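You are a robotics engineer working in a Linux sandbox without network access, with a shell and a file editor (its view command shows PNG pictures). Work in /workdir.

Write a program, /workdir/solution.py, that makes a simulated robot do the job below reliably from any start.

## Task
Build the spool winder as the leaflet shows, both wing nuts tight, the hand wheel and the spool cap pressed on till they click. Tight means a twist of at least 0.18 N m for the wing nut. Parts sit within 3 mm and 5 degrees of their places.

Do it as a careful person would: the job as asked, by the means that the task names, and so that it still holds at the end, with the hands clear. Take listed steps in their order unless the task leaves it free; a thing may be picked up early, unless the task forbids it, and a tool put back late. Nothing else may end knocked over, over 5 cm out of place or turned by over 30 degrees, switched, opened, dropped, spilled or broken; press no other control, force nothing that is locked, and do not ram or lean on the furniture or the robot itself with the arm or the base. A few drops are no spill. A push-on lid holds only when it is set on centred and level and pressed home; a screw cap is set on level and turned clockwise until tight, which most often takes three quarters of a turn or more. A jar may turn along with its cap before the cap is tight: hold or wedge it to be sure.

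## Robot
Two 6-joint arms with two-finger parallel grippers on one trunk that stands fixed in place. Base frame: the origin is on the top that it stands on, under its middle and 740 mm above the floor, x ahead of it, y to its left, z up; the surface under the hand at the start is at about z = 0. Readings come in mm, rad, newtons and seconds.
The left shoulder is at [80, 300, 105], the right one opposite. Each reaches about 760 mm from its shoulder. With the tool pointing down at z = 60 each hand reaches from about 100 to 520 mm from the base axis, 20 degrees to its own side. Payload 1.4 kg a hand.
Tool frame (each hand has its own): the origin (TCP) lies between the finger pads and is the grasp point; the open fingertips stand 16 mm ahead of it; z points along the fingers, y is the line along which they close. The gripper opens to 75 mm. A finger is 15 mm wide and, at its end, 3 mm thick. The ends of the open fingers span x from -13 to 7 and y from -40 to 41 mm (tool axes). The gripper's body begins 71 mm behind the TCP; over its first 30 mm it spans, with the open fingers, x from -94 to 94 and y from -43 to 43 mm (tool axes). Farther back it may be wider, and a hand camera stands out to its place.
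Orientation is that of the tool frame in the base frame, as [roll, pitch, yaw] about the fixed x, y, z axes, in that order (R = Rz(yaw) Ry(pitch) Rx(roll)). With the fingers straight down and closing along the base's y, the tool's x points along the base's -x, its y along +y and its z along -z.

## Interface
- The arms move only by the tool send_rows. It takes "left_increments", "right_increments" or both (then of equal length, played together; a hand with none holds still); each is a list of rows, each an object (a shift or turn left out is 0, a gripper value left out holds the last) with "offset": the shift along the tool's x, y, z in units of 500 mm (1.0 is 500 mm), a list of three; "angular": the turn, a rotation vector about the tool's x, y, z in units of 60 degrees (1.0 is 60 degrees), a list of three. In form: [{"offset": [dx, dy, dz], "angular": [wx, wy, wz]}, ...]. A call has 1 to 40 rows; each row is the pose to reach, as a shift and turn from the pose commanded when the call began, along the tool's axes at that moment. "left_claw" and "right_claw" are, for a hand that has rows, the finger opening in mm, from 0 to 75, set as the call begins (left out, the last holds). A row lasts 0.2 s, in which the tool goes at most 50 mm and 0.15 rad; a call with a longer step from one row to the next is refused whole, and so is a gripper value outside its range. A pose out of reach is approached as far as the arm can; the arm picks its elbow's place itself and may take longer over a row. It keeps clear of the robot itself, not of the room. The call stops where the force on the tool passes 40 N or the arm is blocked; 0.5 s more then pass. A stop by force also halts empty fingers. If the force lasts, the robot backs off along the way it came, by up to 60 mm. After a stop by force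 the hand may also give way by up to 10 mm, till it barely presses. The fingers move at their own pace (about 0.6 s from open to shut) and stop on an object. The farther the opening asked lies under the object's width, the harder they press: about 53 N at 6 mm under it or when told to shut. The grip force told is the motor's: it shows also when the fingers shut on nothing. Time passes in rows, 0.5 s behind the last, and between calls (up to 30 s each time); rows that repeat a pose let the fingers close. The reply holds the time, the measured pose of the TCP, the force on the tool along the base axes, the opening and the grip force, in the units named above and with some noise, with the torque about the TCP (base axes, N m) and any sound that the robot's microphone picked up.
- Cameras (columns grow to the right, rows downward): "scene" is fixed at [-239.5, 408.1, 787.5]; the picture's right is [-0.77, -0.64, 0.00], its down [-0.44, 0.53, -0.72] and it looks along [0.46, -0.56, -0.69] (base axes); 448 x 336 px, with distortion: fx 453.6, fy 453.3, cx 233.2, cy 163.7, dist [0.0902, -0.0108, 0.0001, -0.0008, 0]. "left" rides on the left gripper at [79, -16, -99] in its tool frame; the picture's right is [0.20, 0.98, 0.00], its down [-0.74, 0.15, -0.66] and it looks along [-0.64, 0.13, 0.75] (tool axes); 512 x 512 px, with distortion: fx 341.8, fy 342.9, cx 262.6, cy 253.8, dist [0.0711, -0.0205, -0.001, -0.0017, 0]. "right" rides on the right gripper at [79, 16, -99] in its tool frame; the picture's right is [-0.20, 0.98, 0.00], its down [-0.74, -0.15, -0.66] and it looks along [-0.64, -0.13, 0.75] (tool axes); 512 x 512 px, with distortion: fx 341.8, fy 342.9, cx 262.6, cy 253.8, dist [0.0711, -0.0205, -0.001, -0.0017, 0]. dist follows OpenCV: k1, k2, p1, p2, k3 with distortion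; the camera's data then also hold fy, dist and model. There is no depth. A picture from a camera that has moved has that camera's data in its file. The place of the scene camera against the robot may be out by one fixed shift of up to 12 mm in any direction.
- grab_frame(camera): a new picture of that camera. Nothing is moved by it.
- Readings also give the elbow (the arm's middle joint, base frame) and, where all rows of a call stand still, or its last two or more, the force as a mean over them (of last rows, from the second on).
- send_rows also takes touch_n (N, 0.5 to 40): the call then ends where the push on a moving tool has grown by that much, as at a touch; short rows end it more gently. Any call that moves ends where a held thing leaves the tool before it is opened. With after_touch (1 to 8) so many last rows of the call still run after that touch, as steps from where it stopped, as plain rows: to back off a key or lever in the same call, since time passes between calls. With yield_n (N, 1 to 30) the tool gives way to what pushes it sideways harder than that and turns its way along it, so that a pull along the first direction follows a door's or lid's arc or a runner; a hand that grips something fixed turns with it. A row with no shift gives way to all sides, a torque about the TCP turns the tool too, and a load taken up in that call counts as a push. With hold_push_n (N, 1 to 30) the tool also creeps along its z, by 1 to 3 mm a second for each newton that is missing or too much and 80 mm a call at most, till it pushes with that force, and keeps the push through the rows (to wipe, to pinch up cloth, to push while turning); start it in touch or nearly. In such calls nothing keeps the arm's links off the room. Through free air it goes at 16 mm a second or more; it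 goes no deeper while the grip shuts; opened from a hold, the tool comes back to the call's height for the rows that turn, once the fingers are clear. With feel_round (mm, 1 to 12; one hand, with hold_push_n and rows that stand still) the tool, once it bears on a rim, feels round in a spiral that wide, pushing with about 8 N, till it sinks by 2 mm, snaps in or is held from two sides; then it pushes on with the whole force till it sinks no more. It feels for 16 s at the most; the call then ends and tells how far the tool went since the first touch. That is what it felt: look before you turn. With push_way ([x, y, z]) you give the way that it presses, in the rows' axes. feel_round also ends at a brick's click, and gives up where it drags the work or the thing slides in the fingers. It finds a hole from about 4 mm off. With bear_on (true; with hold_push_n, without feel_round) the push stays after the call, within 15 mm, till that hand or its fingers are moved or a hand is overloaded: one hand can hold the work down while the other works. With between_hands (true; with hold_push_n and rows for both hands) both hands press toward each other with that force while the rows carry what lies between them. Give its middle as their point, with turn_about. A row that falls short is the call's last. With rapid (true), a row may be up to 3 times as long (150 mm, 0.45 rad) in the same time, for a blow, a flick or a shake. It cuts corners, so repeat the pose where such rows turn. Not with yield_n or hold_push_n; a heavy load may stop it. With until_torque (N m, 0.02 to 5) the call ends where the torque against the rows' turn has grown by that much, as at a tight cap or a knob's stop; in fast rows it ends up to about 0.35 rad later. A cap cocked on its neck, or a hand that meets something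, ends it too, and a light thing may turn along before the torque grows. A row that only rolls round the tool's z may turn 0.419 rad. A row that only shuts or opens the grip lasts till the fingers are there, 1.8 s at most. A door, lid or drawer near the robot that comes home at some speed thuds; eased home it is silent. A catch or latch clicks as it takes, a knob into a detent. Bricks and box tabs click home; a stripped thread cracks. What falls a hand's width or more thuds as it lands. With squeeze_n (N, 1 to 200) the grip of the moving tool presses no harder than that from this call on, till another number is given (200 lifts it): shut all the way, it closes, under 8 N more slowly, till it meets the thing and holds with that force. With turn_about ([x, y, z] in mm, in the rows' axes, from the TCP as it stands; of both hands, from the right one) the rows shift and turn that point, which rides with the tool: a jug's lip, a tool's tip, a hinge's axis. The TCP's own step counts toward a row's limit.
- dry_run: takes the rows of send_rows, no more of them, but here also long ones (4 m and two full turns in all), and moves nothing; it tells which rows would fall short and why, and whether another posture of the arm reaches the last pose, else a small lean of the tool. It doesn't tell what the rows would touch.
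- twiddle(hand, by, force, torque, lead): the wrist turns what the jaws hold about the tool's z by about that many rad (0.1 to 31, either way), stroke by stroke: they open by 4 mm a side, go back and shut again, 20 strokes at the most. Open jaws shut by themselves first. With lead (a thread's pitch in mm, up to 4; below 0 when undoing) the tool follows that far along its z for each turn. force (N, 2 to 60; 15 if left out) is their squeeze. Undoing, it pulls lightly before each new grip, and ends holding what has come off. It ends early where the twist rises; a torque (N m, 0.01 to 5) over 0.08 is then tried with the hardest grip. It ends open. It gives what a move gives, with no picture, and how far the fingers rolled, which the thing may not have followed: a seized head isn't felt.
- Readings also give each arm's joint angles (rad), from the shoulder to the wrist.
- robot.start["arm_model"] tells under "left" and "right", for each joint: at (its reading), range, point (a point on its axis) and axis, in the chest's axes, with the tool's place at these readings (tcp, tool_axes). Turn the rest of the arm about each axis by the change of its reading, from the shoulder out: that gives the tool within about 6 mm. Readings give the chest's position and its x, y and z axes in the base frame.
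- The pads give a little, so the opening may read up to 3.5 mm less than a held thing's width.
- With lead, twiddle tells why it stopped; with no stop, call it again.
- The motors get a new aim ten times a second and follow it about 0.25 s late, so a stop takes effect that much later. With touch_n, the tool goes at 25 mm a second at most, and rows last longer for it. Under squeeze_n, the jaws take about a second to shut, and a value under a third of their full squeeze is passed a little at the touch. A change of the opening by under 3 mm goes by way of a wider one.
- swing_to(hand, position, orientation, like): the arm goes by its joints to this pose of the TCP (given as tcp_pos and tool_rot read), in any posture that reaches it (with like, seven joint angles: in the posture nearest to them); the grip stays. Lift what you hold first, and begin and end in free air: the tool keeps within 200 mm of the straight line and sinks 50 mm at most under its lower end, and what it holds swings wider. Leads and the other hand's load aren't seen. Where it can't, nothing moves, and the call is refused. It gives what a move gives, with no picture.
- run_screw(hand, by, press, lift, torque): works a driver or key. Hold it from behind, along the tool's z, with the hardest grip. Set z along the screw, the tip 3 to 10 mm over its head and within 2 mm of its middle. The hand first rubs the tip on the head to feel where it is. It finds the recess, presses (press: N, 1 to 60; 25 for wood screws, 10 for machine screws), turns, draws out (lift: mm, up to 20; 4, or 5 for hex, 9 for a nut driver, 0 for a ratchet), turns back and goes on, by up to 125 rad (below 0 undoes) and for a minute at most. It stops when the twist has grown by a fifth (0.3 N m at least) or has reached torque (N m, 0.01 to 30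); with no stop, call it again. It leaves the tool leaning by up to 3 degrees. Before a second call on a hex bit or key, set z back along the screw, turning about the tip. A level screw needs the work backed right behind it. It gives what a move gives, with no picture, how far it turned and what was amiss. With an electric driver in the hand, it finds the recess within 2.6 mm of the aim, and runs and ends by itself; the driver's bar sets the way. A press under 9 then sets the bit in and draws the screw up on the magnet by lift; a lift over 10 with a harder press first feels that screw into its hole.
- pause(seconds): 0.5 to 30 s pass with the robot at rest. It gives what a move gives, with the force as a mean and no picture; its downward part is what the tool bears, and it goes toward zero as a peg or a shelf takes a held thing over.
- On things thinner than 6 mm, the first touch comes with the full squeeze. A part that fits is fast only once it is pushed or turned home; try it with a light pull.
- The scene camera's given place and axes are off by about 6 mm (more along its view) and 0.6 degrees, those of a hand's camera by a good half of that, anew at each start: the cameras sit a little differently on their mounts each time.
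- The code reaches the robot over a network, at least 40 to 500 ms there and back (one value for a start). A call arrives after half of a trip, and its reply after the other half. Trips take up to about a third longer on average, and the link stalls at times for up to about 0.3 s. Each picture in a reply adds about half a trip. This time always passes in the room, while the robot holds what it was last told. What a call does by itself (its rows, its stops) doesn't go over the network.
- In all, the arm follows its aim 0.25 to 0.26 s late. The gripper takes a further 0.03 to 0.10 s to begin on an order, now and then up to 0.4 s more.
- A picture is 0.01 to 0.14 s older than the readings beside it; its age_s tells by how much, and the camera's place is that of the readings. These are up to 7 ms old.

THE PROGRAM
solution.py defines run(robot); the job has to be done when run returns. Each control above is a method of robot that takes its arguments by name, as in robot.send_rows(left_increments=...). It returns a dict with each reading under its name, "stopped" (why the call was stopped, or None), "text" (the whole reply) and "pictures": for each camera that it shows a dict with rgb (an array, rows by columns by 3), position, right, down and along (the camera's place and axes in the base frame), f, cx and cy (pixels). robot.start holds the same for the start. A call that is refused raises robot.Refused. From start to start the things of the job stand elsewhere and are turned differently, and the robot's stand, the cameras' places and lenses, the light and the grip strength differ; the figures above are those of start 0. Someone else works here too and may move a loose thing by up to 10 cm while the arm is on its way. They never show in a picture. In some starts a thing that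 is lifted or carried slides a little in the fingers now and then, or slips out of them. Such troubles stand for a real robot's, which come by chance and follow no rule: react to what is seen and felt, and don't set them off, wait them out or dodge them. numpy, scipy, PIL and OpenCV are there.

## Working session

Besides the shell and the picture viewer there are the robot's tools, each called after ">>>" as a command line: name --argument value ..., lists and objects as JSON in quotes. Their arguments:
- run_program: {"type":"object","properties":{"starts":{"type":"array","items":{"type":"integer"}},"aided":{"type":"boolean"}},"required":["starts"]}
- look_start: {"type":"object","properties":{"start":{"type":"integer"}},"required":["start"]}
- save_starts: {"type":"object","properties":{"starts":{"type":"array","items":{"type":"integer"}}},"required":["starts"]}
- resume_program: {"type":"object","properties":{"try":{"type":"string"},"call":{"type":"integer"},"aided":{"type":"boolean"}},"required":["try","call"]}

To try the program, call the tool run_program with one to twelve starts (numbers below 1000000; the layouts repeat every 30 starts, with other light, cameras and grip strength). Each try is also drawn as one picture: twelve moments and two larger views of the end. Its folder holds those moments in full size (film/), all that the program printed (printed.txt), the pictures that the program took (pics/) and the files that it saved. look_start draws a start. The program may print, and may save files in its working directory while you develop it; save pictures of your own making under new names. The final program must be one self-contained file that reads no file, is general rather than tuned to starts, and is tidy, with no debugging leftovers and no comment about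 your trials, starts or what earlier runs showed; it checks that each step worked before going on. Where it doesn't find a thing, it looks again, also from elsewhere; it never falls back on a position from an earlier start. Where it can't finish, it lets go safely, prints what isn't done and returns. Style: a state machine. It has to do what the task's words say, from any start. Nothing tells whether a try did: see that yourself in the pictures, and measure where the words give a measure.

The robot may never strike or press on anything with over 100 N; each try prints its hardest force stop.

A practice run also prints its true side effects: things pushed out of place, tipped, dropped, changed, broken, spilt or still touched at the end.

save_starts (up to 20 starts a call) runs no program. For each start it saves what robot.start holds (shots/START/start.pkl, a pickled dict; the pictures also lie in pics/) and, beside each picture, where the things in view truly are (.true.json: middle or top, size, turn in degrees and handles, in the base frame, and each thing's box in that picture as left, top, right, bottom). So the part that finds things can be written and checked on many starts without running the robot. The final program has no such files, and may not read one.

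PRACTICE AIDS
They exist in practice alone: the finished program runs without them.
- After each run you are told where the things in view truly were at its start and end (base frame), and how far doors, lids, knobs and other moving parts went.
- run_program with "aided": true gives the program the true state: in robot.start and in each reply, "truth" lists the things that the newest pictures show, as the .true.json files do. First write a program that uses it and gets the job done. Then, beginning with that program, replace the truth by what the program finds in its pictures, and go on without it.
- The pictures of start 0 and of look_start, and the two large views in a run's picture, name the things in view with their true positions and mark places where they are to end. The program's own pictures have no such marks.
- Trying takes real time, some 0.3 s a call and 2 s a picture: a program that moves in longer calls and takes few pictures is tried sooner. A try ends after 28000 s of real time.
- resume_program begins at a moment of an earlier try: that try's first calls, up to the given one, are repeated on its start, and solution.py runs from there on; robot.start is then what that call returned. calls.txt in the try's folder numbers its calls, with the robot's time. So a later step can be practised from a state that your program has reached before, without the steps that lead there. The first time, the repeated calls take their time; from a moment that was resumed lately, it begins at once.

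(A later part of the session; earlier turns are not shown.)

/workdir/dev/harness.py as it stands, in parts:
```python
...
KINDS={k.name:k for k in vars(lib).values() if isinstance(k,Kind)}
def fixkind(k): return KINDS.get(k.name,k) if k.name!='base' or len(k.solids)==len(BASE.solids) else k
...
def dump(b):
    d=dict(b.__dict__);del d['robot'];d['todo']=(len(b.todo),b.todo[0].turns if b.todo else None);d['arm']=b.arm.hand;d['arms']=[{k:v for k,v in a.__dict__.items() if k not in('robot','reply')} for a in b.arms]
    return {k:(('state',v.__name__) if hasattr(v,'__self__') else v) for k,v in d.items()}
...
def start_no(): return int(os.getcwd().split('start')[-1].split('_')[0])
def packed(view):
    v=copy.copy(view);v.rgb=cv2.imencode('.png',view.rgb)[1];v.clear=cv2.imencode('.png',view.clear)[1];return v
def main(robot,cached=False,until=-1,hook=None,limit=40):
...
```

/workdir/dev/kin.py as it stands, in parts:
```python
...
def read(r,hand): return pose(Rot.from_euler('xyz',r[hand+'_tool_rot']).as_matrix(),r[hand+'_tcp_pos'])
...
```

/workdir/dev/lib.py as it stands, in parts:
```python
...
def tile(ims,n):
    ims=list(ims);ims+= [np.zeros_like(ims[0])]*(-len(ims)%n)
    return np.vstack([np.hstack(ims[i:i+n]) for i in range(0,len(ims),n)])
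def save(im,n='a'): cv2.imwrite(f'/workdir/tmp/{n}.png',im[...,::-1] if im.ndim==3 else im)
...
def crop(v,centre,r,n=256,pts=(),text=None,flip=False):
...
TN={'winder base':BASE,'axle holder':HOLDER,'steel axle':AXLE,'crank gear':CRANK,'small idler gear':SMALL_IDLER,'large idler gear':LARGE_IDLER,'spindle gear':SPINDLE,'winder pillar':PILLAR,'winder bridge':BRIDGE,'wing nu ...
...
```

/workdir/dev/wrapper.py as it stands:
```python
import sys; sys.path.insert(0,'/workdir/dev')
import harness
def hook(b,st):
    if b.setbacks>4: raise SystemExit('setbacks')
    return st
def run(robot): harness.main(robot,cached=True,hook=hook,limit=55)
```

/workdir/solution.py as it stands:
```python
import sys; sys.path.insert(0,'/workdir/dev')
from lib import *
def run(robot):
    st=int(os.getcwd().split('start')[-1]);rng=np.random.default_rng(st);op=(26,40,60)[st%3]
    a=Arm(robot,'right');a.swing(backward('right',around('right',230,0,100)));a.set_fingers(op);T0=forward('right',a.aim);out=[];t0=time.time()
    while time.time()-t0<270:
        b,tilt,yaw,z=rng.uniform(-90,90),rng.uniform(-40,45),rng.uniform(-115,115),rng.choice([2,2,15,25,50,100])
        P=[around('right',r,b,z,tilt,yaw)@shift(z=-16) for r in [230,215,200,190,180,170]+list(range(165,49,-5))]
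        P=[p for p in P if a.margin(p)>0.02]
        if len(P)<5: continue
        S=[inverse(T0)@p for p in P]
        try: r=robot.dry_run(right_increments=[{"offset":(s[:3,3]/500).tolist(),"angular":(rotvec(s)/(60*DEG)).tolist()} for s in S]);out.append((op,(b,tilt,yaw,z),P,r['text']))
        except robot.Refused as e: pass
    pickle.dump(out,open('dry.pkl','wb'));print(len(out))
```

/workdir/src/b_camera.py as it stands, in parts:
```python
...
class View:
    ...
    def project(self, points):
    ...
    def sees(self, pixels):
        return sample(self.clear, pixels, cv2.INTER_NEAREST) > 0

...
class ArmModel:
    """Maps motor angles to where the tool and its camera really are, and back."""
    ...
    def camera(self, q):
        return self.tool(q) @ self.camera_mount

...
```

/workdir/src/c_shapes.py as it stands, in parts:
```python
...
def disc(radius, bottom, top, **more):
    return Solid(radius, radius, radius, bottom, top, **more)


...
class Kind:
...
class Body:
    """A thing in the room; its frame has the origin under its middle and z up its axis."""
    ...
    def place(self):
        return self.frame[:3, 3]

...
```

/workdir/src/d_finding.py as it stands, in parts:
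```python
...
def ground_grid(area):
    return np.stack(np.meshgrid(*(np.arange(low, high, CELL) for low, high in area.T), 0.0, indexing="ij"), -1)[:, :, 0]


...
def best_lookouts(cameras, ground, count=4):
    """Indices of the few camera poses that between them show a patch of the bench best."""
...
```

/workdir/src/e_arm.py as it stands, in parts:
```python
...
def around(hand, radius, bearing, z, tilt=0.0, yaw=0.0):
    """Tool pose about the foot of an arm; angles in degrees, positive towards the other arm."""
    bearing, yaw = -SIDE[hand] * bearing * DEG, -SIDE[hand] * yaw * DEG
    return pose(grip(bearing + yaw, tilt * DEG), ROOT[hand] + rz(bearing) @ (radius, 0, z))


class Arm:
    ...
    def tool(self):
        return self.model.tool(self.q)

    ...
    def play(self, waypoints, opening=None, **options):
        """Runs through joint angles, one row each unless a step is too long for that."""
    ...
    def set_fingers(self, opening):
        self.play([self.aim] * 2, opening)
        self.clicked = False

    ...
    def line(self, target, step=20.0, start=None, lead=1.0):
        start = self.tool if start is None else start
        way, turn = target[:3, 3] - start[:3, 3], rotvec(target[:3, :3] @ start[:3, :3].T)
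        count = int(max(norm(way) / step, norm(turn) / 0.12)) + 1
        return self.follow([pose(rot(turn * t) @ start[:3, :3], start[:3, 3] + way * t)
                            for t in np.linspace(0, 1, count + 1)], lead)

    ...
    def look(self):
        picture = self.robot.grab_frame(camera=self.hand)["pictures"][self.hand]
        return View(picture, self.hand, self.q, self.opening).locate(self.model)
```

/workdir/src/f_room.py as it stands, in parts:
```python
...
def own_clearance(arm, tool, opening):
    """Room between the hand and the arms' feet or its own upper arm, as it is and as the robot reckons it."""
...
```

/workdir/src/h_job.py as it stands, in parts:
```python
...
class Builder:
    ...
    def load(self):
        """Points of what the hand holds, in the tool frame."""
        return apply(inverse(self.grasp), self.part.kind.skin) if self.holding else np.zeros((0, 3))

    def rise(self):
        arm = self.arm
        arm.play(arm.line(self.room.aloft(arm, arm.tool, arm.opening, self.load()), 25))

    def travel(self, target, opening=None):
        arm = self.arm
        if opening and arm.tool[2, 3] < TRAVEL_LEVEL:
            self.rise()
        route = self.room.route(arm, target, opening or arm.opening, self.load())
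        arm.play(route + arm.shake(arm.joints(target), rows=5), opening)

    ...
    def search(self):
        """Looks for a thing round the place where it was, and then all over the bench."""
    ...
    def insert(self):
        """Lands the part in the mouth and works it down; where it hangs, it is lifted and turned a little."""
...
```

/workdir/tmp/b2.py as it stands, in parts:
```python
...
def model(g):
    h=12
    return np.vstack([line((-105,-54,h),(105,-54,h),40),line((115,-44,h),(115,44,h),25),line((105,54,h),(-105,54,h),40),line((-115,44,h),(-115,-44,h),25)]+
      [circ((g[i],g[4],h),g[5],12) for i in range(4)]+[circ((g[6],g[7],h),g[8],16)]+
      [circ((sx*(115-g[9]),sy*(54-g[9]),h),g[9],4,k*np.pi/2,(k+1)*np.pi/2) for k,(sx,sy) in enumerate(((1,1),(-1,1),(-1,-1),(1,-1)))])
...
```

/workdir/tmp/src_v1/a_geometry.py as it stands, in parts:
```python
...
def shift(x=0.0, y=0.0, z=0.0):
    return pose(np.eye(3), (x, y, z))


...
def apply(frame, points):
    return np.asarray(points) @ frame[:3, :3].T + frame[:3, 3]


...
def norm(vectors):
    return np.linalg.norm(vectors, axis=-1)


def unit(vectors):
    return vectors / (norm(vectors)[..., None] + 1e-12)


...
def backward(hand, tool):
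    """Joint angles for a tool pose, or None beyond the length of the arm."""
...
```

>>> run_program --starts '[0,1,2]' --aided true

```text
start 0: the program ran to its end; ended at 82 s after 525 calls; force stops 0; side effects: none; picture: runs/021_start0/film.png
truly, at the start (base frame, mm): winder base middle [348.0, -108.0, 23.0], turned -88.0 degrees; steel axle middle [255.0, -291.0, 21.0], turned -90.0 degrees; steel axle middle [255.0, -323.0, 21.0], turned -90.0 degrees; steel axle middle [255.0, -355.0, 21.0], turned -90.0 degrees; steel axle middle [255.0, -387.0, 21.0], turned -90.0 degrees; crank gear middle [166.0, 103.0, 18.0], turned 139.0 degrees; large idler gear middle [158.0, -46.0, 8.0], turned -79.0 degrees; spindle gear middle [266.0, 78.0, 33.0], turned 154.0 degrees; winder pillar middle [224.0, -83.0, 8.0], turned 45.0 degrees; winder pillar middle [422.0, 224.0, 8.0], turned -81.0 degrees; winder bridge middle [458.0, -188.0, 4.0], turned -80.0 degrees; empty sample spool middle [170.0, -282.0, 13.0], turned 92.0 degrees; guide post middle [227.0, -144.0, 32.0], turned 21.0 degrees; guide roller middle [395.0, -380.0, 7.0], turned 172.0 degrees; wing nut middle [422.0, 63.0, 8.0], turned -149.0 degrees; wing nut middle [414.0, 111.0, 8.0], turned -40.0 degrees
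truly, at the end (base frame, mm): winder base middle [348.0, -108.0, 23.0], turned -88.0 degrees; steel axle middle [255.0, -291.0, 21.0], turned -90.0 degrees; steel axle middle [255.0, -323.0, 21.0], turned -90.0 degrees; steel axle middle [255.0, -355.0, 21.0], turned -90.0 degrees; steel axle middle [255.0, -387.0, 21.0], turned -90.0 degrees; crank gear middle [166.0, 103.0, 18.0], turned 139.0 degrees; large idler gear middle [158.0, -46.0, 8.0], turned -79.0 degrees; spindle gear middle [266.0, 78.0, 33.0], turned 154.0 degrees; winder pillar middle [224.0, -83.0, 8.0], turned 45.0 degrees; winder pillar middle [422.0, 224.0, 8.0], turned -81.0 degrees; winder bridge middle [458.0, -188.0, 4.0], turned -80.0 degrees; empty sample spool middle [170.0, -282.0, 13.0], turned 92.0 degrees; guide post middle [227.0, -144.0, 32.0], turned 21.0 degrees; guide roller middle [395.0, -380.0, 7.0], turned 172.0 degrees; wing nut middle [422.0, 63.0, 8.0], turned -149.0 degrees; wing nut middle [414.0, 111.0, 8.0], turned -40.0 degrees
523

start 1: the program ran to its end; ended at 36 s after 584 calls; force stops 0; side effects: none; picture: runs/021_start1/film.png
truly, at the start (base frame, mm): winder base middle [302.0, -26.0, 23.0], turned -90.0 degrees; crank gear middle [310.0, 288.0, 18.0], turned 152.0 degrees; small idler gear middle [431.0, 132.0, 8.0], turned 40.0 degrees; large idler gear middle [284.0, 152.0, 8.0], turned -83.0 degrees; spindle gear middle [78.0, 148.0, 33.0], turned -100.0 degrees; winder pillar middle [198.0, 11.0, 8.0], turned 8.0 degrees; winder bridge middle [449.0, -28.0, 4.0], turned -81.0 degrees; spool collar middle [408.0, -226.0, 4.0], turned -8.0 degrees; empty sample spool middle [354.0, -314.0, 13.0], turned -73.0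 degrees; guide post middle [341.0, -186.0, 32.0], turned 97.0 degrees; wing nut middle [410.0, 305.0, 8.0], turned 49.0 degrees; wing nut middle [152.0, 62.0, 8.0], turned 6.0 degrees; hand wheel middle [463.0, -294.0, 21.0], turned 85.0 degrees; spool cap middle [181.0, -286.0, 7.0], turned -156.0 degrees; fluted nut middle [400.0, 390.0, 6.0], turned -90.0 degrees; fluted nut middle [335.0, 400.0, 6.0], turned -90.0 degrees
truly, at the end (base frame, mm): winder base middle [302.0, -26.0, 23.0], turned -90.0 degrees; steel axle middle [275.0, -175.0, 21.0], turned -88.0 degrees; steel axle middle [276.0, -207.0, 21.0], turned -88.0 degrees; steel axle middle [277.0, -239.0, 21.0], turned -88.0 degrees; steel axle middle [278.0, -271.0, 21.0], turned -88.0 degrees; crank gear middle [310.0, 288.0, 18.0], turned 152.0 degrees; small idler gear middle [431.0, 132.0, 8.0], turned 40.0 degrees; spindle gear middle [78.0, 148.0, 33.0], turned -100.0 degrees; winder bridge middle [449.0, -28.0, 4.0], turned -81.0 degrees; spool collar middle [408.0, -226.0, 4.0], turned -8.0 degrees; empty sample spool middle [354.0, -314.0, 13.0], turned -73.0 degrees; guide post middle [341.0, -186.0, 32.0], turned 97.0 degrees; wing nut middle [410.0, 305.0, 8.0], turned 49.0 degrees; wing nut middle [152.0, 62.0, 8.0], turned 6.0 degrees; hand wheel middle [463.0, -294.0, 21.0], turned 85.0 degrees; spool cap middle [181.0, -286.0, 7.0], turned -156.0 degrees
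582

start 2: the program ran to its end; ended at 150 s after 389 calls; force stops 0; side effects: none; picture: runs/021_start2/film.png
truly, at the start (base frame, mm): winder base middle [354.0, -228.0, 23.0], turned -85.0 degrees; steel axle middle [255.0, -391.0, 21.0], turned -90.0 degrees; steel axle middle [255.0, -423.0, 21.0], turned -90.0 degrees; steel axle middle [255.0, -455.0, 21.0], turned -90.0 degrees; steel axle middle [255.0, -487.0, 21.0], turned -90.0 degrees; crank gear middle [311.0, -16.0, 18.0], turned -168.0 degrees; small idler gear middle [248.0, -124.0, 8.0], turned 114.0 degrees; large idler gear middle [161.0, -235.0, 8.0], turned -78.0 degrees; spindle gear middle [193.0, -10.0, 33.0], turned 37.0 degrees; winder pillar middle [388.0, 17.0, 8.0], turned 76.0 degrees; winder pillar middle [411.0, 87.0, 8.0], turned 29.0 degrees; winder bridge middle [459.0, -249.0, 4.0], turned -86.0 degrees; spool collar middle [478.0, -542.0, 4.0], turned -64.0 degrees; empty sample spool middle [422.0, -420.0, 13.0], turned -98.0 degrees; guide post middle [196.0, -451.0, 32.0], turned -21.0 degrees; guide roller middle [421.0, -503.0, 7.0], turned -109.0 degrees
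truly, at the end (base frame, mm): winder base middle [354.0, -228.0, 23.0], turned -85.0 degrees; steel axle middle [255.0, -391.0, 21.0], turned -90.0 degrees; steel axle middle [255.0, -423.0, 21.0], turned -90.0 degrees; steel axle middle [255.0, -455.0, 21.0], turned -90.0 degrees; steel axle middle [255.0, -487.0, 21.0], turned -90.0 degrees; crank gear middle [311.0, -16.0, 18.0], turned -168.0 degrees; small idler gear middle [248.0, -124.0, 8.0], turned 114.0 degrees; large idler gear middle [161.0, -235.0, 8.0], turned -78.0 degrees; spindle gear middle [193.0, -10.0, 33.0], turned 37.0 degrees; winder pillar middle [388.0, 17.0, 8.0], turned 76.0 degrees; winder pillar middle [411.0, 87.0, 8.0], turned 29.0 degrees; winder bridge middle [459.0, -249.0, 4.0], turned -86.0 degrees; spool collar middle [478.0, -542.0, 4.0], turned -64.0 degrees; empty sample spool middle [422.0, -420.0, 13.0], turned -98.0 degrees; guide post middle [196.0, -451.0, 32.0], turned -21.0 degrees; guide roller middle [421.0, -503.0, 7.0], turned -109.0 degrees
387
```

```bash
cd /workdir; cp dev/wrapper.py solution.py; python - <<'E'
import pickle,re,collections
D=sum((pickle.load(open(f'runs/021_start{s}/dry.pkl','rb')) for s in range(3)),[])
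print(D[3][3][-700:]);print(collections.Counter(m for d in D for m in set(re.findall(r'rows? [\d\-to ,]+: ([a-zA-Z\' ]+)',d[3]))))
E
```

```text
right hand would fall short: row 17, 18, 19, 20, 21, 22, 23, 24, 25, 26, 27, 28, 29, 30 (row 17: the arm would meet the robot's body; short by 7.0 mm and 0.0 rad; no clear posture reaches the last pose from here)
Counter({"the arm would meet the robot's body": 1333, 'joint ': 14})
```

```bash
cd /workdir; cat > tmp/x1.py <<'E'
import sys;sys.path.insert(0,'/workdir/dev')
from lib import *
import re
from scipy.optimize import least_squares
D=sum((pickle.load(open(f'runs/021_start{s}/dry.pkl','rb')) for s in range(3)),[])
class FA(Arm):
    def __init__(s): s.hand='right';s.model=ArmModel('right')
B=[]
for op,par,P,t in D:
    m=re.search(r"\(row (\d+): the arm would meet the robot's body; short by ([\d.]+) mm",t)
    if m and int(m[1])>1 and float(m[2])<12:
        i=int(m[1])-1;T=P[i].copy();T[:3,3]+=unit(P[i-1][:3,3]-P[i][:3,3])*float(m[2]);B.append((op,par,T,backward('right',T)))
if __name__=='__main__':
    a=FA();c=np.array([own_clearance(a,a.model.tool(q),op) for op,par,T,q in B]);print(len(B),np.percentile(c,[0,1,10,25,50,75,90,99,100]))
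    for i in list(np.argsort(-c)[:200:10])+list(np.argsort(c)[:40:8]): print(round(c[i]),B[i][0],np.round(B[i][1]),'r',round(norm((B[i][2][:3,3]-ROOT['right'])[:2])),B[i][3])
    r=np.array([norm((apply(b[2],(0,0,16))-ROOT['right'])[:2]) for b in B])
    print('closest');
    for i in [i for i in np.argsort(r) if B[i][1][3]<3 and B[i][0]>30][:10]: print(round(r[i]),B[i][0],np.round(B[i][1]))
E
python tmp/x1.py
```

```text
1234 [-16.82 -13.48  -6.69  -3.02   0.02   2.76   5.67  15.97  51.75]
52 26 [ 73. -39.  24.   2.] r 190 [ 1.47  0.59  1.87  1.36  1.71 -0.18]
20 60 [-36.  31.  57.   2.] r 155 [-0.98 -0.53  2.66  0.88  1.04 -1.31]
14 26 [ 40.  24. -26.  25.] r 130 [ 0.83 -0.81  2.65  0.94  1.8   0.55]
12 40 [-16.   4. -28.   2.] r 116 [-0.38 -0.47  2.6   0.94  1.6   0.39]
10 26 [ -6.   7. -26.   2.] r 124 [-0.16 -0.49  2.61  0.91  1.62  0.39]
10 40 [  18.  -21. -114.    2.] r 117 [-0.59 -0.42  2.71  1.03  1.25  1.05]
9 60 [ -37.    2. -114.    2.] r 143 [-0.9  -0.51  2.62  1.03  1.6   1.73]
8 26 [-12.   4. -70.   2.] r 112 [-0.46 -0.55  2.64  1.02  1.62  0.98]
7 60 [ 32.   6. -42.   2.] r 104 [ 0.42 -0.58  2.65  0.99  1.63  0.59]
6 60 [  21.  -15. -112.    2.] r 127 [-0.35 -0.47  2.69  1.01  1.33  1.23]
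6 60 [ 88.  13. -75.   2.] r 166 [ 1.51 -0.36  2.53  0.91  1.78  1.29]
6 60 [85. 33. 69. 50.] r 149 [ 1.06 -0.49  2.45  1.22  1.   -1.64]
6 40 [-21.  35.  36.  25.] r 134 [-0.81 -0.87  2.7   0.98  1.04 -0.98]
6 40 [ 46.  21. -19.   2.] r 156 [ 0.86 -0.61  2.67  0.73  1.71  0.37]
5 26 [ 26. -17.  47.   2.] r 123 [ 0.81 -0.06  2.43  1.04  1.7  -0.44]
5 26 [ 52.  28. -41.  25.] r 122 [ 1.23 -0.83  2.66  1.04  1.98  0.97]
5 26 [33. -6. -2.  2.] r 150 [ 0.56 -0.1   2.39  0.96  1.57  0.02]
5 26 [-14.  42.  -9.   2.] r 177 [-0.11 -0.96  2.9   0.5   1.77  0.23]
4 40 [-59.   2.  37.  15.] r 143 [-0.9  -0.34  2.48  0.97  1.55 -0.52]
4 26 [ 58.  15. -66.   2.] r 130 [ 1.04 -0.56  2.63  0.97  1.81  1.17]
-17 26 [-66. -30.   5.  15.] r 108 [-1.1   0.17  2.28  1.22  1.59 -0.03]
-14 40 [-54. -34. -10.   2.] r 99 [-1.06  0.25  2.31  1.18  1.53  0.06]
-13 26 [ 74. -27. -55.   2.] r 110 [0.78 0.06 2.42 1.09 1.37 0.4 ]
-12 26 [ 67. -16. -22.   2.] r 104 [ 0.99 -0.09  2.46  1.06  1.52  0.19]
-11 60 [-78.  -2.  56.   2.] r 132 [-1.1  -0.32  2.54  0.96  1.6  -0.72]
closest
53 40 [ 54. -38. -64.   2.]
57 60 [  9. -30. -52.   2.]
58 60 [ 21. -33. -56.   2.]
66 40 [ 50. -19. -47.   2.]
67 40 [  4. -31. -32.   2.]
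68 40 [ 24. -22. -38.   2.]
68 40 [-14. -23. -45.   2.]
68 40 [ -8. -25. -36.   2.]
73 40 [-11. -36. -59.   2.]
73 60 [ 72. -39. -57.   2.]
```

```bash
cd /workdir; cat > tmp/sl.py <<'E'
import glob,re,sys,numpy as np
num=lambda s:[float(x) for x in re.findall(r'-?\d+\.?\d*(?:e[-+]?\d+)?',s)]
for f in sorted(sum((glob.glob(f'runs/{p}/out.txt') for p in sys.argv[1:]),[])):
    L=open(f).read().split('\n');k='?'
    for a,b in zip(L,L[1:]):
        if ' == ' in a: k=a[14:22]
        if 'in hand' in a:
            h=num(a[10:]);t=num(b[10:]) if 'TRUE' in b else [0]*8
            if np.abs(h[:3]).max()>2.2 or abs(h[4])>1.8 or t[4]>2 or abs(t[2]-t[7])>2: print(f[5:16],k,a[:4],h,'true-mine',(np.array(t[:3])-t[5:8]).round(1),'tilt',t[4])
E
python tmp/sl.py "020*" "018*" "013*" | cut -c1-170
```

```text
020_start16 wing nut  340 [0.26, -0.16, -0.08, 0.0, 0.0, -0.0, 0.62] true-mine [-197.6  230.   -52.4] tilt 0.0
020_start21 wing nut  353 [1.3, -0.06, 0.05, -0.0, -0.02, -0.0, 0.73] true-mine [-54.1 135.6 -57.4] tilt 0.0
020_start21 wing nut  362 [-0.79, -0.18, 1.17, 0.0, -0.04, 0.0, 0.71] true-mine [-57.9 136.9 -43.3] tilt 0.0
```

```bash
cd /workdir; cat > solution.py <<'E'
import sys; sys.path.insert(0,'/workdir/dev')
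import harness,lib
from lib import *
rng=np.random.default_rng(harness.start_no());out=[]
def hook(b,st):
    if len(b.todo)==len(LEAFLET): b.todo=[replace(LEAFLET[i],turns=ANY_TURN) for i in (0,1,4,5,7,8,11,12,14,16,17,18)]
    if b.setbacks>1 and not b.holding and b.todo: b.todo.pop(0);b.setbacks=0;b.lost=None;return b.choose
    if b.setbacks>3: raise SystemExit('setbacks')
    if st==b.carry:
        a=b.arm;p0=b.part.place.copy();b.rise();T=a.tool;T[:3,:3]=rot(rng.normal(size=3)*(.14,.14,0))@T[:3,:3];T[2,3]-=rng.uniform(0,40)
        try:
            a.play(a.line(T))
        except Setback: pass
        a.set_fingers(a.opening+8);b.holding=False;V=[]
        ground=ground_grid(p0[:2]+[[-140],[140]])[::8,::8];Q=[backward(a.hand,around(a.hand,*s)) for s in SURVEY]
        for i in best_lookouts([a.model.camera(q) for q in Q],ground):
            try: b.travel(a.model.tool(Q[i]),FULLY_OPEN)
            except Setback: continue
            v=a.look();V.append((harness.packed(v),b.robot.truth))
        out.append((b.part.kind.name,p0,V,pickle.dumps(b.room.bodies)));pickle.dump(out,open('drops.pkl','wb'))
        for t in {tuple(t['centre']) for v,tr in V for t in tr if TN.get(t['name']) is b.part.kind}:
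            if all(norm(o.place[:2]-t[:2])>8 for o in b.room.bodies): b.room.bodies.append(Body(Kind('litter','',(disc(max(b.part.kind.radius,b.part.kind.height/2),0,2*t[2]),)),shift(*t[:2])))
        b.todo.pop(0);b.setbacks=0;b.failed=[];return b.choose
    return st
def run(robot): harness.main(robot,cached=True,hook=hook,limit=18)
E
```

```text
(no output)
```

>>> run_program --starts '[0,1,2,3,5,7,8,11]' --aided true

```text
start 0: the program ran to its end; ended at 367 s after 186 calls; force stops 0; side effects: none; picture: runs/022_start0/film.png
truly, at the start (base frame, mm): winder base middle [348.0, -108.0, 23.0], turned -88.0 degrees; steel axle middle [255.0, -291.0, 21.0], turned -90.0 degrees; steel axle middle [255.0, -323.0, 21.0], turned -90.0 degrees; steel axle middle [255.0, -355.0, 21.0], turned -90.0 degrees; steel axle middle [255.0, -387.0, 21.0], turned -90.0 degrees; crank gear middle [166.0, 103.0, 18.0], turned 139.0 degrees; large idler gear middle [158.0, -46.0, 8.0], turned -79.0 degrees; spindle gear middle [266.0, 78.0, 33.0], turned 154.0 degrees; winder pillar middle [224.0, -83.0, 8.0], turned 45.0 degrees; winder pillar middle [422.0, 224.0, 8.0], turned -81.0 degrees; winder bridge middle [458.0, -188.0, 4.0], turned -80.0 degrees; empty sample spool middle [170.0, -282.0, 13.0], turned 92.0 degrees; guide post middle [227.0, -144.0, 32.0], turned 21.0 degrees; guide roller middle [395.0, -380.0, 7.0], turned 172.0 degrees; wing nut middle [422.0, 63.0, 8.0], turned -149.0 degrees; wing nut middle [414.0, 111.0, 8.0], turned -40.0 degrees
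truly, at the end (base frame, mm): winder base middle [348.0, -108.0, 23.0], turned -88.0 degrees; steel axle middle [254.0, -291.0, 21.0], turned -101.0 degrees; steel axle middle [254.0, -323.0, 21.0], turned -90.0 degrees; steel axle middle [254.0, -355.0, 21.0], turned -87.0 degrees; steel axle middle [254.0, -387.0, 21.0], turned -90.0 degrees; crank gear middle [153.0, 112.0, 18.0], turned 137.0 degrees; small idler gear middle [326.0, 252.0, 8.0], turned -177.0 degrees; large idler gear middle [158.0, -46.0, 8.0], turned -79.0 degrees; spindle gear middle [319.0, 91.0, 11.0], turned 85.0 degrees; winder pillar middle [119.0, -107.0, 8.0], turned 100.0 degrees; winder pillar middle [422.0, 224.0, 8.0], turned -81.0 degrees; winder bridge middle [458.0, -188.0, 4.0], turned -80.0 degrees; spool collar middle [162.0, -457.0, 4.0], turned 126.0 degrees; empty sample spool middle [170.0, -282.0, 13.0], turned 92.0 degrees; guide post middle [228.0, -150.0, 32.0], turned 21.0 degrees; guide roller middle [410.0, -371.0, 7.0], turned 81.0 degrees
choose: there is no way to take the wing nut to its seat
choose: there is no way to take the wing nut to its seat
left 0

start 1: the program ran to its end; ended at 391 s after 189 calls; force stops 0; side effects: none; picture: runs/022_start1/film.png
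truly, at the start (base frame, mm): winder base middle [302.0, -26.0, 23.0], turned -90.0 degrees; crank gear middle [310.0, 288.0, 18.0], turned 152.0 degrees; small idler gear middle [431.0, 132.0, 8.0], turned 40.0 degrees; large idler gear middle [284.0, 152.0, 8.0], turned -83.0 degrees; spindle gear middle [78.0, 148.0, 33.0], turned -100.0 degrees; winder pillar middle [198.0, 11.0, 8.0], turned 8.0 degrees; winder bridge middle [449.0, -28.0, 4.0], turned -81.0 degrees; spool collar middle [408.0, -226.0, 4.0], turned -8.0 degrees; empty sample spool middle [354.0, -314.0, 13.0], turned -73.0 degrees; guide post middle [341.0, -186.0, 32.0], turned 97.0 degrees; wing nut middle [410.0, 305.0, 8.0], turned 49.0 degrees; wing nut middle [152.0, 62.0, 8.0], turned 6.0 degrees; hand wheel middle [463.0, -294.0, 21.0], turned 85.0 degrees; spool cap middle [181.0, -286.0, 7.0], turned -156.0 degrees; fluted nut middle [400.0, 390.0, 6.0], turned -90.0 degrees; fluted nut middle [335.0, 400.0, 6.0], turned -90.0 degrees
truly, at the end (base frame, mm): winder base middle [302.0, -26.0, 23.0], turned -90.0 degrees; crank gear middle [309.0, 289.0, 18.0], turned 152.0 degrees; small idler gear middle [448.0, 104.0, 8.0], turned 11.0 degrees; large idler gear middle [284.0, 152.0, 8.0], turned -83.0 degrees; spindle gear middle [156.0, 116.0, 11.0], turned -114.0 degrees; winder pillar middle [233.0, -56.0, 8.0], turned 35.0 degrees; winder bridge middle [449.0, -28.0, 4.0], turned -80.0 degrees; spool collar middle [408.0, -226.0, 4.0], turned -8.0 degrees; empty sample spool middle [354.0, -314.0, 13.0], turned -73.0 degrees; guide post middle [308.0, -174.0, 13.0], turned 80.0 degrees; guide roller middle [153.0, -228.0, 11.0], turned -154.0 degrees; wing nut middle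 [453.0, 257.0, 6.0], turned 63.0 degrees; wing nut middle [152.0, 62.0, 8.0], turned 6.0 degrees; hand wheel middle [463.0, -292.0, 21.0], turned 84.0 degrees; spool cap middle [171.0, -288.0, 7.0], turned -156.0 degrees; parts holder middle [255.0, 435.0, 7.0], turned -90.0 degrees
choose: there is no way to take the wing nut to its seat
choose: there is no way to take the wing nut to its seat
left 0

start 2: the program ran to its end; ended at 462 s after 209 calls; force stops 0; side effects: none; picture: runs/022_start2/film.png
truly, at the start (base frame, mm): winder base middle [354.0, -228.0, 23.0], turned -85.0 degrees; steel axle middle [255.0, -391.0, 21.0], turned -90.0 degrees; steel axle middle [255.0, -423.0, 21.0], turned -90.0 degrees; steel axle middle [255.0, -455.0, 21.0], turned -90.0 degrees; steel axle middle [255.0, -487.0, 21.0], turned -90.0 degrees; crank gear middle [311.0, -16.0, 18.0], turned -168.0 degrees; small idler gear middle [248.0, -124.0, 8.0], turned 114.0 degrees; large idler gear middle [161.0, -235.0, 8.0], turned -78.0 degrees; spindle gear middle [193.0, -10.0, 33.0], turned 37.0 degrees; winder pillar middle [388.0, 17.0, 8.0], turned 76.0 degrees; winder pillar middle [411.0, 87.0, 8.0], turned 29.0 degrees; winder bridge middle [459.0, -249.0, 4.0], turned -86.0 degrees; spool collar middle [478.0, -542.0, 4.0], turned -64.0 degrees; empty sample spool middle [422.0, -420.0, 13.0], turned -98.0 degrees; guide post middle [196.0, -451.0, 32.0], turned -21.0 degrees; guide roller middle [421.0, -503.0, 7.0], turned -109.0 degrees
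truly, at the end (base frame, mm): winder base middle [354.0, -228.0, 23.0], turned -85.0 degrees; steel axle middle [254.0, -391.0, 21.0], turned -90.0 degrees; steel axle middle [202.0, -427.0, 4.0], turned -88.0 degrees; steel axle middle [254.0, -455.0, 21.0], turned -90.0 degrees; steel axle middle [257.0, -502.0, 18.0], turned 34.0 degrees; crank gear middle [316.0, -17.0, 18.0], turned -168.0 degrees; small idler gear middle [217.0, -56.0, 8.0], turned 120.0 degrees; large idler gear middle [161.0, -235.0, 8.0], turned -78.0 degrees; spindle gear middle [198.0, -6.0, 33.0], turned 36.0 degrees; winder pillar middle [388.0, 36.0, 8.0], turned 76.0 degrees; winder pillar middle [411.0, 87.0, 8.0], turned 29.0 degrees; winder bridge middle [459.0, -249.0, 4.0], turned -86.0 degrees; spool collar middle [478.0, -542.0, 4.0], turned -64.0 degrees; empty sample spool middle [422.0, -420.0, 13.0], turned -98.0 degrees; guide post middle [210.0, -508.0, 12.0], turned 76.0 degrees; guide roller middle [378.0, -525.0, 7.0], turned -109.0 degrees
approach: the small idler is not where it was
finish: a pose is out of reach
left 0

start 3: the program ran to its end; ended at 391 s after 207 calls; force stops 0; side effects: none; picture: runs/022_start3/film.png
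truly, at the start (base frame, mm): winder base middle [315.0, -222.0, 23.0], turned -88.0 degrees; steel axle middle [247.0, -476.0, 21.0], turned -86.0 degrees; steel axle middle [250.0, -508.0, 21.0], turned -86.0 degrees; crank gear middle [325.0, 21.0, 18.0], turned 29.0 degrees; small idler gear middle [211.0, -228.0, 8.0], turned 95.0 degrees; large idler gear middle [415.0, -22.0, 8.0], turned 78.0 degrees; spindle gear middle [101.0, 106.0, 33.0], turned 55.0 degrees; winder pillar middle [163.0, -193.0, 8.0], turned 112.0 degrees; winder pillar middle [144.0, -46.0, 8.0], turned -170.0 degrees; winder bridge middle [431.0, -210.0, 4.0], turned -89.0 degrees; spool collar middle [503.0, -520.0, 4.0], turned -141.0 degrees; empty sample spool middle [206.0, -320.0, 13.0], turned -95.0 degrees; guide roller middle [318.0, -431.0, 7.0], turned -177.0 degrees; wing nut middle [83.0, -7.0, 8.0], turned 15.0 degrees; wing nut middle [347.0, 127.0, 8.0], turned 180.0 degrees; hand wheel middle [152.0, -418.0, 21.0], turned -41.0 degrees
truly, at the end (base frame, mm): winder base middle [315.0, -222.0, 23.0], turned -88.0 degrees; steel axle middle [242.0, -410.0, 21.0], turned -86.0 degrees; steel axle middle [245.0, -442.0, 21.0], turned -86.0 degrees; steel axle middle [197.0, -478.0, 4.0], turned -82.0 degrees; steel axle middle [314.0, -521.0, 4.0], turned 149.0 degrees; crank gear middle [325.0, 21.0, 18.0], turned 29.0 degrees; small idler gear middle [238.0, -234.0, 8.0], turned 89.0 degrees; large idler gear middle [415.0, -22.0, 8.0], turned 78.0 degrees; spindle gear middle [133.0, 149.0, 11.0], turned -124.0 degrees; winder pillar middle [163.0, -193.0, 8.0], turned 112.0 degrees; winder pillar middle [86.0, 15.0, 8.0], turned -174.0 degrees; winder bridge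 middle [431.0, -210.0, 4.0], turned -89.0 degrees; spool collar middle [503.0, -520.0, 4.0], turned -141.0 degrees; empty sample spool middle [206.0, -320.0, 13.0], turned -95.0 degrees; guide post middle [28.0, -471.0, 8.0], turned 73.0 degrees; guide roller middle [321.0, -494.0, 11.0], turned -70.0 degrees
approach: the pillar is not where it was
choose: there is no way to take the wing nut to its seat
choose: there is no way to take the wing nut to its seat
approach: the guide post is not where it was
approach: the guide post is not where it was
left 0

start 5: the program ran to its end; ended at 492 s after 220 calls; force stops 0; side effects: none; picture: runs/022_start5/film.png
truly, at the start (base frame, mm): winder base middle [345.0, -34.0, 23.0], turned -88.0 degrees; crank gear middle [404.0, 166.0, 18.0], turned 41.0 degrees; small idler gear middle [185.0, -26.0, 8.0], turned 97.0 degrees; large idler gear middle [201.0, -106.0, 8.0], turned 52.0 degrees; spindle gear middle [327.0, 288.0, 33.0], turned -119.0 degrees; winder pillar middle [374.0, 270.0, 8.0], turned -104.0 degrees; winder bridge middle [470.0, -50.0, 4.0], turned -84.0 degrees; spool collar middle [169.0, -248.0, 4.0], turned -157.0 degrees; empty sample spool middle [345.0, -344.0, 13.0], turned -142.0 degrees; guide post middle [442.0, -301.0, 32.0], turned -115.0 degrees; guide roller middle [504.0, -338.0, 7.0], turned 66.0 degrees; wing nut middle [142.0, 136.0, 8.0], turned 74.0 degrees; wing nut middle [214.0, 231.0, 8.0], turned -7.0 degrees; hand wheel middle [122.0, -152.0, 21.0], turned -95.0 degrees; spool cap middle [466.0, -393.0, 7.0], turned -111.0 degrees; fluted nut middle [400.0, 340.0, 6.0], turned -90.0 degrees
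truly, at the end (base frame, mm): winder base middle [345.0, -34.0, 23.0], turned -88.0 degrees; steel axle middle [258.0, -230.0, 19.0], turned -30.0 degrees; steel axle middle [260.0, -252.0, 21.0], turned -88.0 degrees; steel axle middle [208.0, -288.0, 4.0], turned -85.0 degrees; steel axle middle [263.0, -314.0, 21.0], turned -87.0 degrees; crank gear middle [406.0, 166.0, 18.0], turned 41.0 degrees; small idler gear middle [216.0, -8.0, 8.0], turned 149.0 degrees; large idler gear middle [201.0, -106.0, 8.0], turned 52.0 degrees; spindle gear middle [396.0, 291.0, 11.0], turned -82.0 degrees; winder pillar middle [377.0, 267.0, 8.0], turned -108.0 degrees; winder pillar middle [153.0, 12.0, 8.0], turned -85.0 degrees; winder bridge middle [470.0, -50.0, 4.0], turned -84.0 degrees; spool collar middle [169.0, -248.0, 4.0], turned -157.0 degrees; empty sample spool middle [345.0, -344.0, 13.0], turned -142.0 degrees; guide post middle [458.0, -325.0, 8.0], turned -147.0 degrees; guide roller middle [517.0, -365.0, 7.0], turned 61.0 degrees
approach: the pillar is not where it was
left 0

start 7: the program ran to its end; ended at 412 s after 204 calls; force stops 0; side effects: none; picture: runs/022_start7/film.png
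truly, at the start (base frame, mm): winder base middle [174.0, -122.0, 23.0], turned -170.0 degrees; steel axle middle [354.0, -246.0, 21.0], turned -95.0 degrees; steel axle middle [351.0, -278.0, 21.0], turned -95.0 degrees; steel axle middle [348.0, -309.0, 21.0], turned -95.0 degrees; steel axle middle [345.0, -341.0, 21.0], turned -95.0 degrees; crank gear middle [100.0, 17.0, 18.0], turned -17.0 degrees; small idler gear middle [172.0, 155.0, 8.0], turned 122.0 degrees; large idler gear middle [209.0, 3.0, 8.0], turned -121.0 degrees; spindle gear middle [255.0, 126.0, 33.0], turned -30.0 degrees; winder pillar middle [422.0, -132.0, 8.0], turned -32.0 degrees; winder pillar middle [354.0, 123.0, 8.0], turned 75.0 degrees; winder bridge middle [360.0, -65.0, 4.0], turned 91.0 degrees; spool collar middle [516.0, -442.0, 4.0], turned -87.0 degrees; empty sample spool middle [429.0, -429.0, 13.0], turned 173.0 degrees; guide post middle [212.0, -281.0, 32.0], turned 47.0 degrees; guide roller middle [293.0, -282.0, 7.0], turned -172.0 degrees
truly, at the end (base frame, mm): winder base middle [174.0, -122.0, 23.0], turned -170.0 degrees; steel axle middle [302.0, -245.0, 4.0], turned -89.0 degrees; steel axle middle [350.0, -277.0, 21.0], turned -95.0 degrees; steel axle middle [401.0, -311.0, 4.0], turned -87.0 degrees; steel axle middle [345.0, -341.0, 21.0], turned -95.0 degrees; crank gear middle [97.0, 19.0, 18.0], turned -15.0 degrees; small idler gear middle [188.0, 164.0, 8.0], turned 122.0 degrees; large idler gear middle [209.0, 3.0, 8.0], turned -121.0 degrees; spindle gear middle [284.0, 37.0, 11.0], turned 30.0 degrees; winder pillar middle [477.0, -168.0, 8.0], turned 44.0 degrees; winder pillar middle [354.0, 123.0, 8.0], turned 75.0 degrees; winder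 bridge middle [360.0, -65.0, 4.0], turned 91.0 degrees; spool collar middle [516.0, -442.0, 4.0], turned -87.0 degrees; empty sample spool middle [431.0, -429.0, 13.0], turned 173.0 degrees; guide post middle [204.0, -287.0, 32.0], turned 44.0 degrees; guide roller middle [287.0, -283.0, 7.0], turned 180.0 degrees
left 0

start 8: the program ran to its end; ended at 441 s after 218 calls; force stops 0; side effects: none; picture: runs/022_start8/film.png
truly, at the start (base frame, mm): winder base middle [339.0, -31.0, 23.0], turned -89.0 degrees; steel axle middle [392.0, -196.0, 21.0], turned -117.0 degrees; steel axle middle [378.0, -225.0, 21.0], turned -117.0 degrees; steel axle middle [363.0, -254.0, 21.0], turned -117.0 degrees; steel axle middle [349.0, -282.0, 21.0], turned -117.0 degrees; crank gear middle [110.0, 39.0, 18.0], turned -65.0 degrees; small idler gear middle [137.0, -87.0, 8.0], turned -32.0 degrees; large idler gear middle [400.0, 206.0, 8.0], turned 16.0 degrees; spindle gear middle [237.0, -7.0, 33.0], turned -163.0 degrees; winder pillar middle [134.0, 146.0, 8.0], turned 71.0 degrees; winder pillar middle [318.0, 283.0, 8.0], turned 131.0 degrees; winder bridge middle [457.0, -29.0, 4.0], turned -100.0 degrees; spool collar middle [267.0, -324.0, 4.0], turned -132.0 degrees; empty sample spool middle [476.0, -365.0, 13.0], turned 169.0 degrees; guide post middle [260.0, -240.0, 32.0], turned -136.0 degrees; guide roller middle [191.0, -109.0, 7.0], turned -48.0 degrees
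truly, at the end (base frame, mm): winder base middle [339.0, -31.0, 23.0], turned -89.0 degrees; steel axle middle [503.0, -210.0, 4.0], turned 179.0 degrees; steel axle middle [377.0, -225.0, 21.0], turned -117.0 degrees; crank gear middle [102.0, 47.0, 18.0], turned -65.0 degrees; small idler gear middle [143.0, -89.0, 8.0], turned 149.0 degrees; large idler gear middle [400.0, 206.0, 8.0], turned 16.0 degrees; spindle gear middle [216.0, -70.0, 11.0], turned 149.0 degrees; winder pillar middle [307.0, 298.0, 8.0], turned 130.0 degrees; winder bridge middle [457.0, -29.0, 4.0], turned -100.0 degrees; spool collar middle [267.0, -324.0, 4.0], turned -132.0 degrees; empty sample spool middle [476.0, -365.0, 13.0], turned 169.0 degrees; guide post middle [242.0, -268.0, 8.0], turned 145.0 degrees; guide roller middle [192.0, -113.0, 7.0], turned -48.0 degrees; wing nut middle [307.0, 195.0, 8.0], turned -126.0 degrees; wing nut middle [391.0, 142.0, 8.0], turned 154.0 degrees; hand wheel middle [110.0, -246.0, 12.0], turned 37.0 degrees
approach: the hand wheel is not where it was
left 0

start 11: the program ran to its end; ended at 341 s after 171 calls; force stops 0; side effects: none; picture: runs/022_start11/film.png
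truly, at the start (base frame, mm): winder base middle [341.0, -237.0, 23.0], turned -95.0 degrees; steel axle middle [255.0, -391.0, 21.0], turned -90.0 degrees; steel axle middle [255.0, -423.0, 21.0], turned -90.0 degrees; steel axle middle [255.0, -487.0, 21.0], turned -90.0 degrees; crank gear middle [210.0, -224.0, 18.0], turned 47.0 degrees; small idler gear middle [196.0, 50.0, 8.0], turned -86.0 degrees; large idler gear middle [210.0, -17.0, 8.0], turned -163.0 degrees; spindle gear middle [339.0, 23.0, 33.0], turned -126.0 degrees; winder pillar middle [414.0, 5.0, 8.0], turned 97.0 degrees; winder pillar middle [249.0, -155.0, 8.0], turned -121.0 degrees; winder bridge middle [450.0, -271.0, 4.0], turned -90.0 degrees; spool collar middle [322.0, -514.0, 4.0], turned -77.0 degrees; empty sample spool middle [360.0, -433.0, 13.0], turned -58.0 degrees; guide roller middle [206.0, -533.0, 7.0], turned -78.0 degrees; wing nut middle [145.0, 105.0, 8.0], turned 178.0 degrees; wing nut middle [320.0, 112.0, 8.0], turned 68.0 degrees
truly, at the end (base frame, mm): winder base middle [341.0, -237.0, 23.0], turned -95.0 degrees; steel axle middle [255.0, -390.0, 21.0], turned -90.0 degrees; steel axle middle [205.0, -444.0, 4.0], turned 100.0 degrees; steel axle middle [255.0, -454.0, 21.0], turned -90.0 degrees; steel axle middle [310.0, -487.0, 4.0], turned -92.0 degrees; crank gear middle [206.0, -227.0, 18.0], turned 46.0 degrees; small idler gear middle [208.0, 96.0, 8.0], turned 64.0 degrees; large idler gear middle [210.0, -17.0, 8.0], turned -163.0 degrees; winder pillar middle [272.0, -167.0, 8.0], turned -120.0 degrees; winder bridge middle [450.0, -271.0, 4.0], turned -90.0 degrees; spool collar middle [322.0, -514.0, 4.0], turned -77.0 degrees; empty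 sample spool middle [360.0, -433.0, 13.0], turned -58.0 degrees; guide post middle [120.0, -485.0, 8.0], turned 158.0 degrees; guide roller middle [179.0, -514.0, 7.0], turned -78.0 degrees; wing nut middle [145.0, 105.0, 8.0], turned 178.0 degrees; hand wheel middle [183.0, -418.0, 21.0], turned -55.0 degrees
approach: there is no clear way across the bench
approach: there is no clear way across the bench
approach: there is no clear way across the bench
approach: there is no clear way across the bench
left 0
```

```bash
cd /workdir; cp dev/wrapper.py solution.py; cat > tmp/d1.py <<'E'
import sys;sys.path.insert(0,'/workdir/dev')
from lib import *
import harness
def drops():
    o=[]
    for f in sorted(glob.glob('/workdir/runs/022_*/drops.pkl')):
        for name,p0,V,B in pickle.load(open(f,'rb')):
            B=pickle.loads(B);k=harness.KINDS[name]
            for b in B: b.kind=harness.fixkind(b.kind)
            T=[t for v,tr in V for t in tr if TN.get(t['name']) is k and all(norm(b.place[:2]-t['centre'][:2])>8 for b in B if b.kind.name in(name,'litter'))]
            for v,_ in V: v.rgb=cv2.imdecode(v.rgb,-1);v.clear=cv2.imdecode(v.clear,-1)
            o.append((f.split('start')[1].split('/')[0],k,p0,[v for v,_ in V],B,min(T,key=lambda t:norm(t['centre']-p0)) if T else None))
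    return o
if __name__=='__main__':
    D=drops();ims=[]
    for k in dict.fromkeys(d[1] for d in D):
        print(k.name,*[(f"t{t['tilt']} z{t['foot_top_z'][0]:.0f} d{norm((t['centre']-p0)[:2]):.0f};" if t else '?;') for s,kk,p0,V,B,t in D if kk is k])
    for s,k,p0,V,B,t in sorted(D,key=lambda d:d[1].name):
        if t and t['tilt']>5 and (k in(NUT,WHEEL,SMALL_IDLER,CAP) or not 88<t['tilt']<102):
            vs=sorted([v for v in V if v.sees(v.project(np.array([t['centre']])))[0]],key=lambda v:norm(v.eye-t['centre']))
            ims+=[crop(v,t['centre'],(25 if k is NUT else 45)*342/norm(v.eye-t['centre']),170,text=f"{s} {k.name[-6:]} {t['tilt']}",flip=True) for v in vs[:2]]
    save(tile(ims,8))
E
python tmp/d1.py
```

```text
axle t0 z4 d1; t0 z4 d0; t90 z-1 d53; t90 z13 d17; t90 z-1 d55; t90 z-1 d52; t90 z0 d53; t90 z13 d14; t90 z-1 d64; t90 z-1 d51; t90 z-1 d55; t82 z12 d12; t90 z-1 d53; t90 z-1 d51; t90 z12 d10; t90 z-2 d112;
crank gear t0 z0 d16; t0 z0 d2; t0 z0 d5; t0 z0 d5; t0 z0 d1; t0 z0 d3; t0 z0 d4; t0 z0 d12;
small idler t180 z0 d34; t0 z0 d33; t180 z0 d48; t0 z0 d1; t0 z0 d27; t180 z0 d36; t0 z0 d18; t180 z0 d5;
spindle gear t100 z-13 d54; t100 z-13 d86; t100 z-11 d98; t0 z0 d6; t100 z-10 d54; t100 z-15 d70; t100 z-16 d94; t100 z-16 d66;
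pillar t90 z-3 d108; t180 z0 d75; t90 z0 d27; t0 z0 d18; t0 z0 d127; t0 z0 d210; t90 z0 d66; t0 z0 d19;
wing nut t90 z-5 d33; t123 z-4 d65; ?; ?; t90 z-3 d27; t90 z-3 d49; ?; ?; ?; t0 z0 d1; t0 z0 d50;
hand wheel ?; t0 z0 d0; ?; ?; t0 z0 d42; t0 z0 d7; ?; t152 z-21 d101;
spool cap ?; t0 z0 d10; ?; ?; t180 z0 d15; ?; ?; t180 z0 d17;
guide post t0 z0 d6; t77 z-5 d35; t90 z-2 d81; t80 z-3 d59; t90 z-3 d29; t0 z0 d10; t90 z-1 d34;
guide roller t180 z0 d17; t90 z-1 d7; t0 z0 d33; ?; t90 z-4 d64; t0 z0 d30; t0 z0 d6; t0 z0 d3;
```

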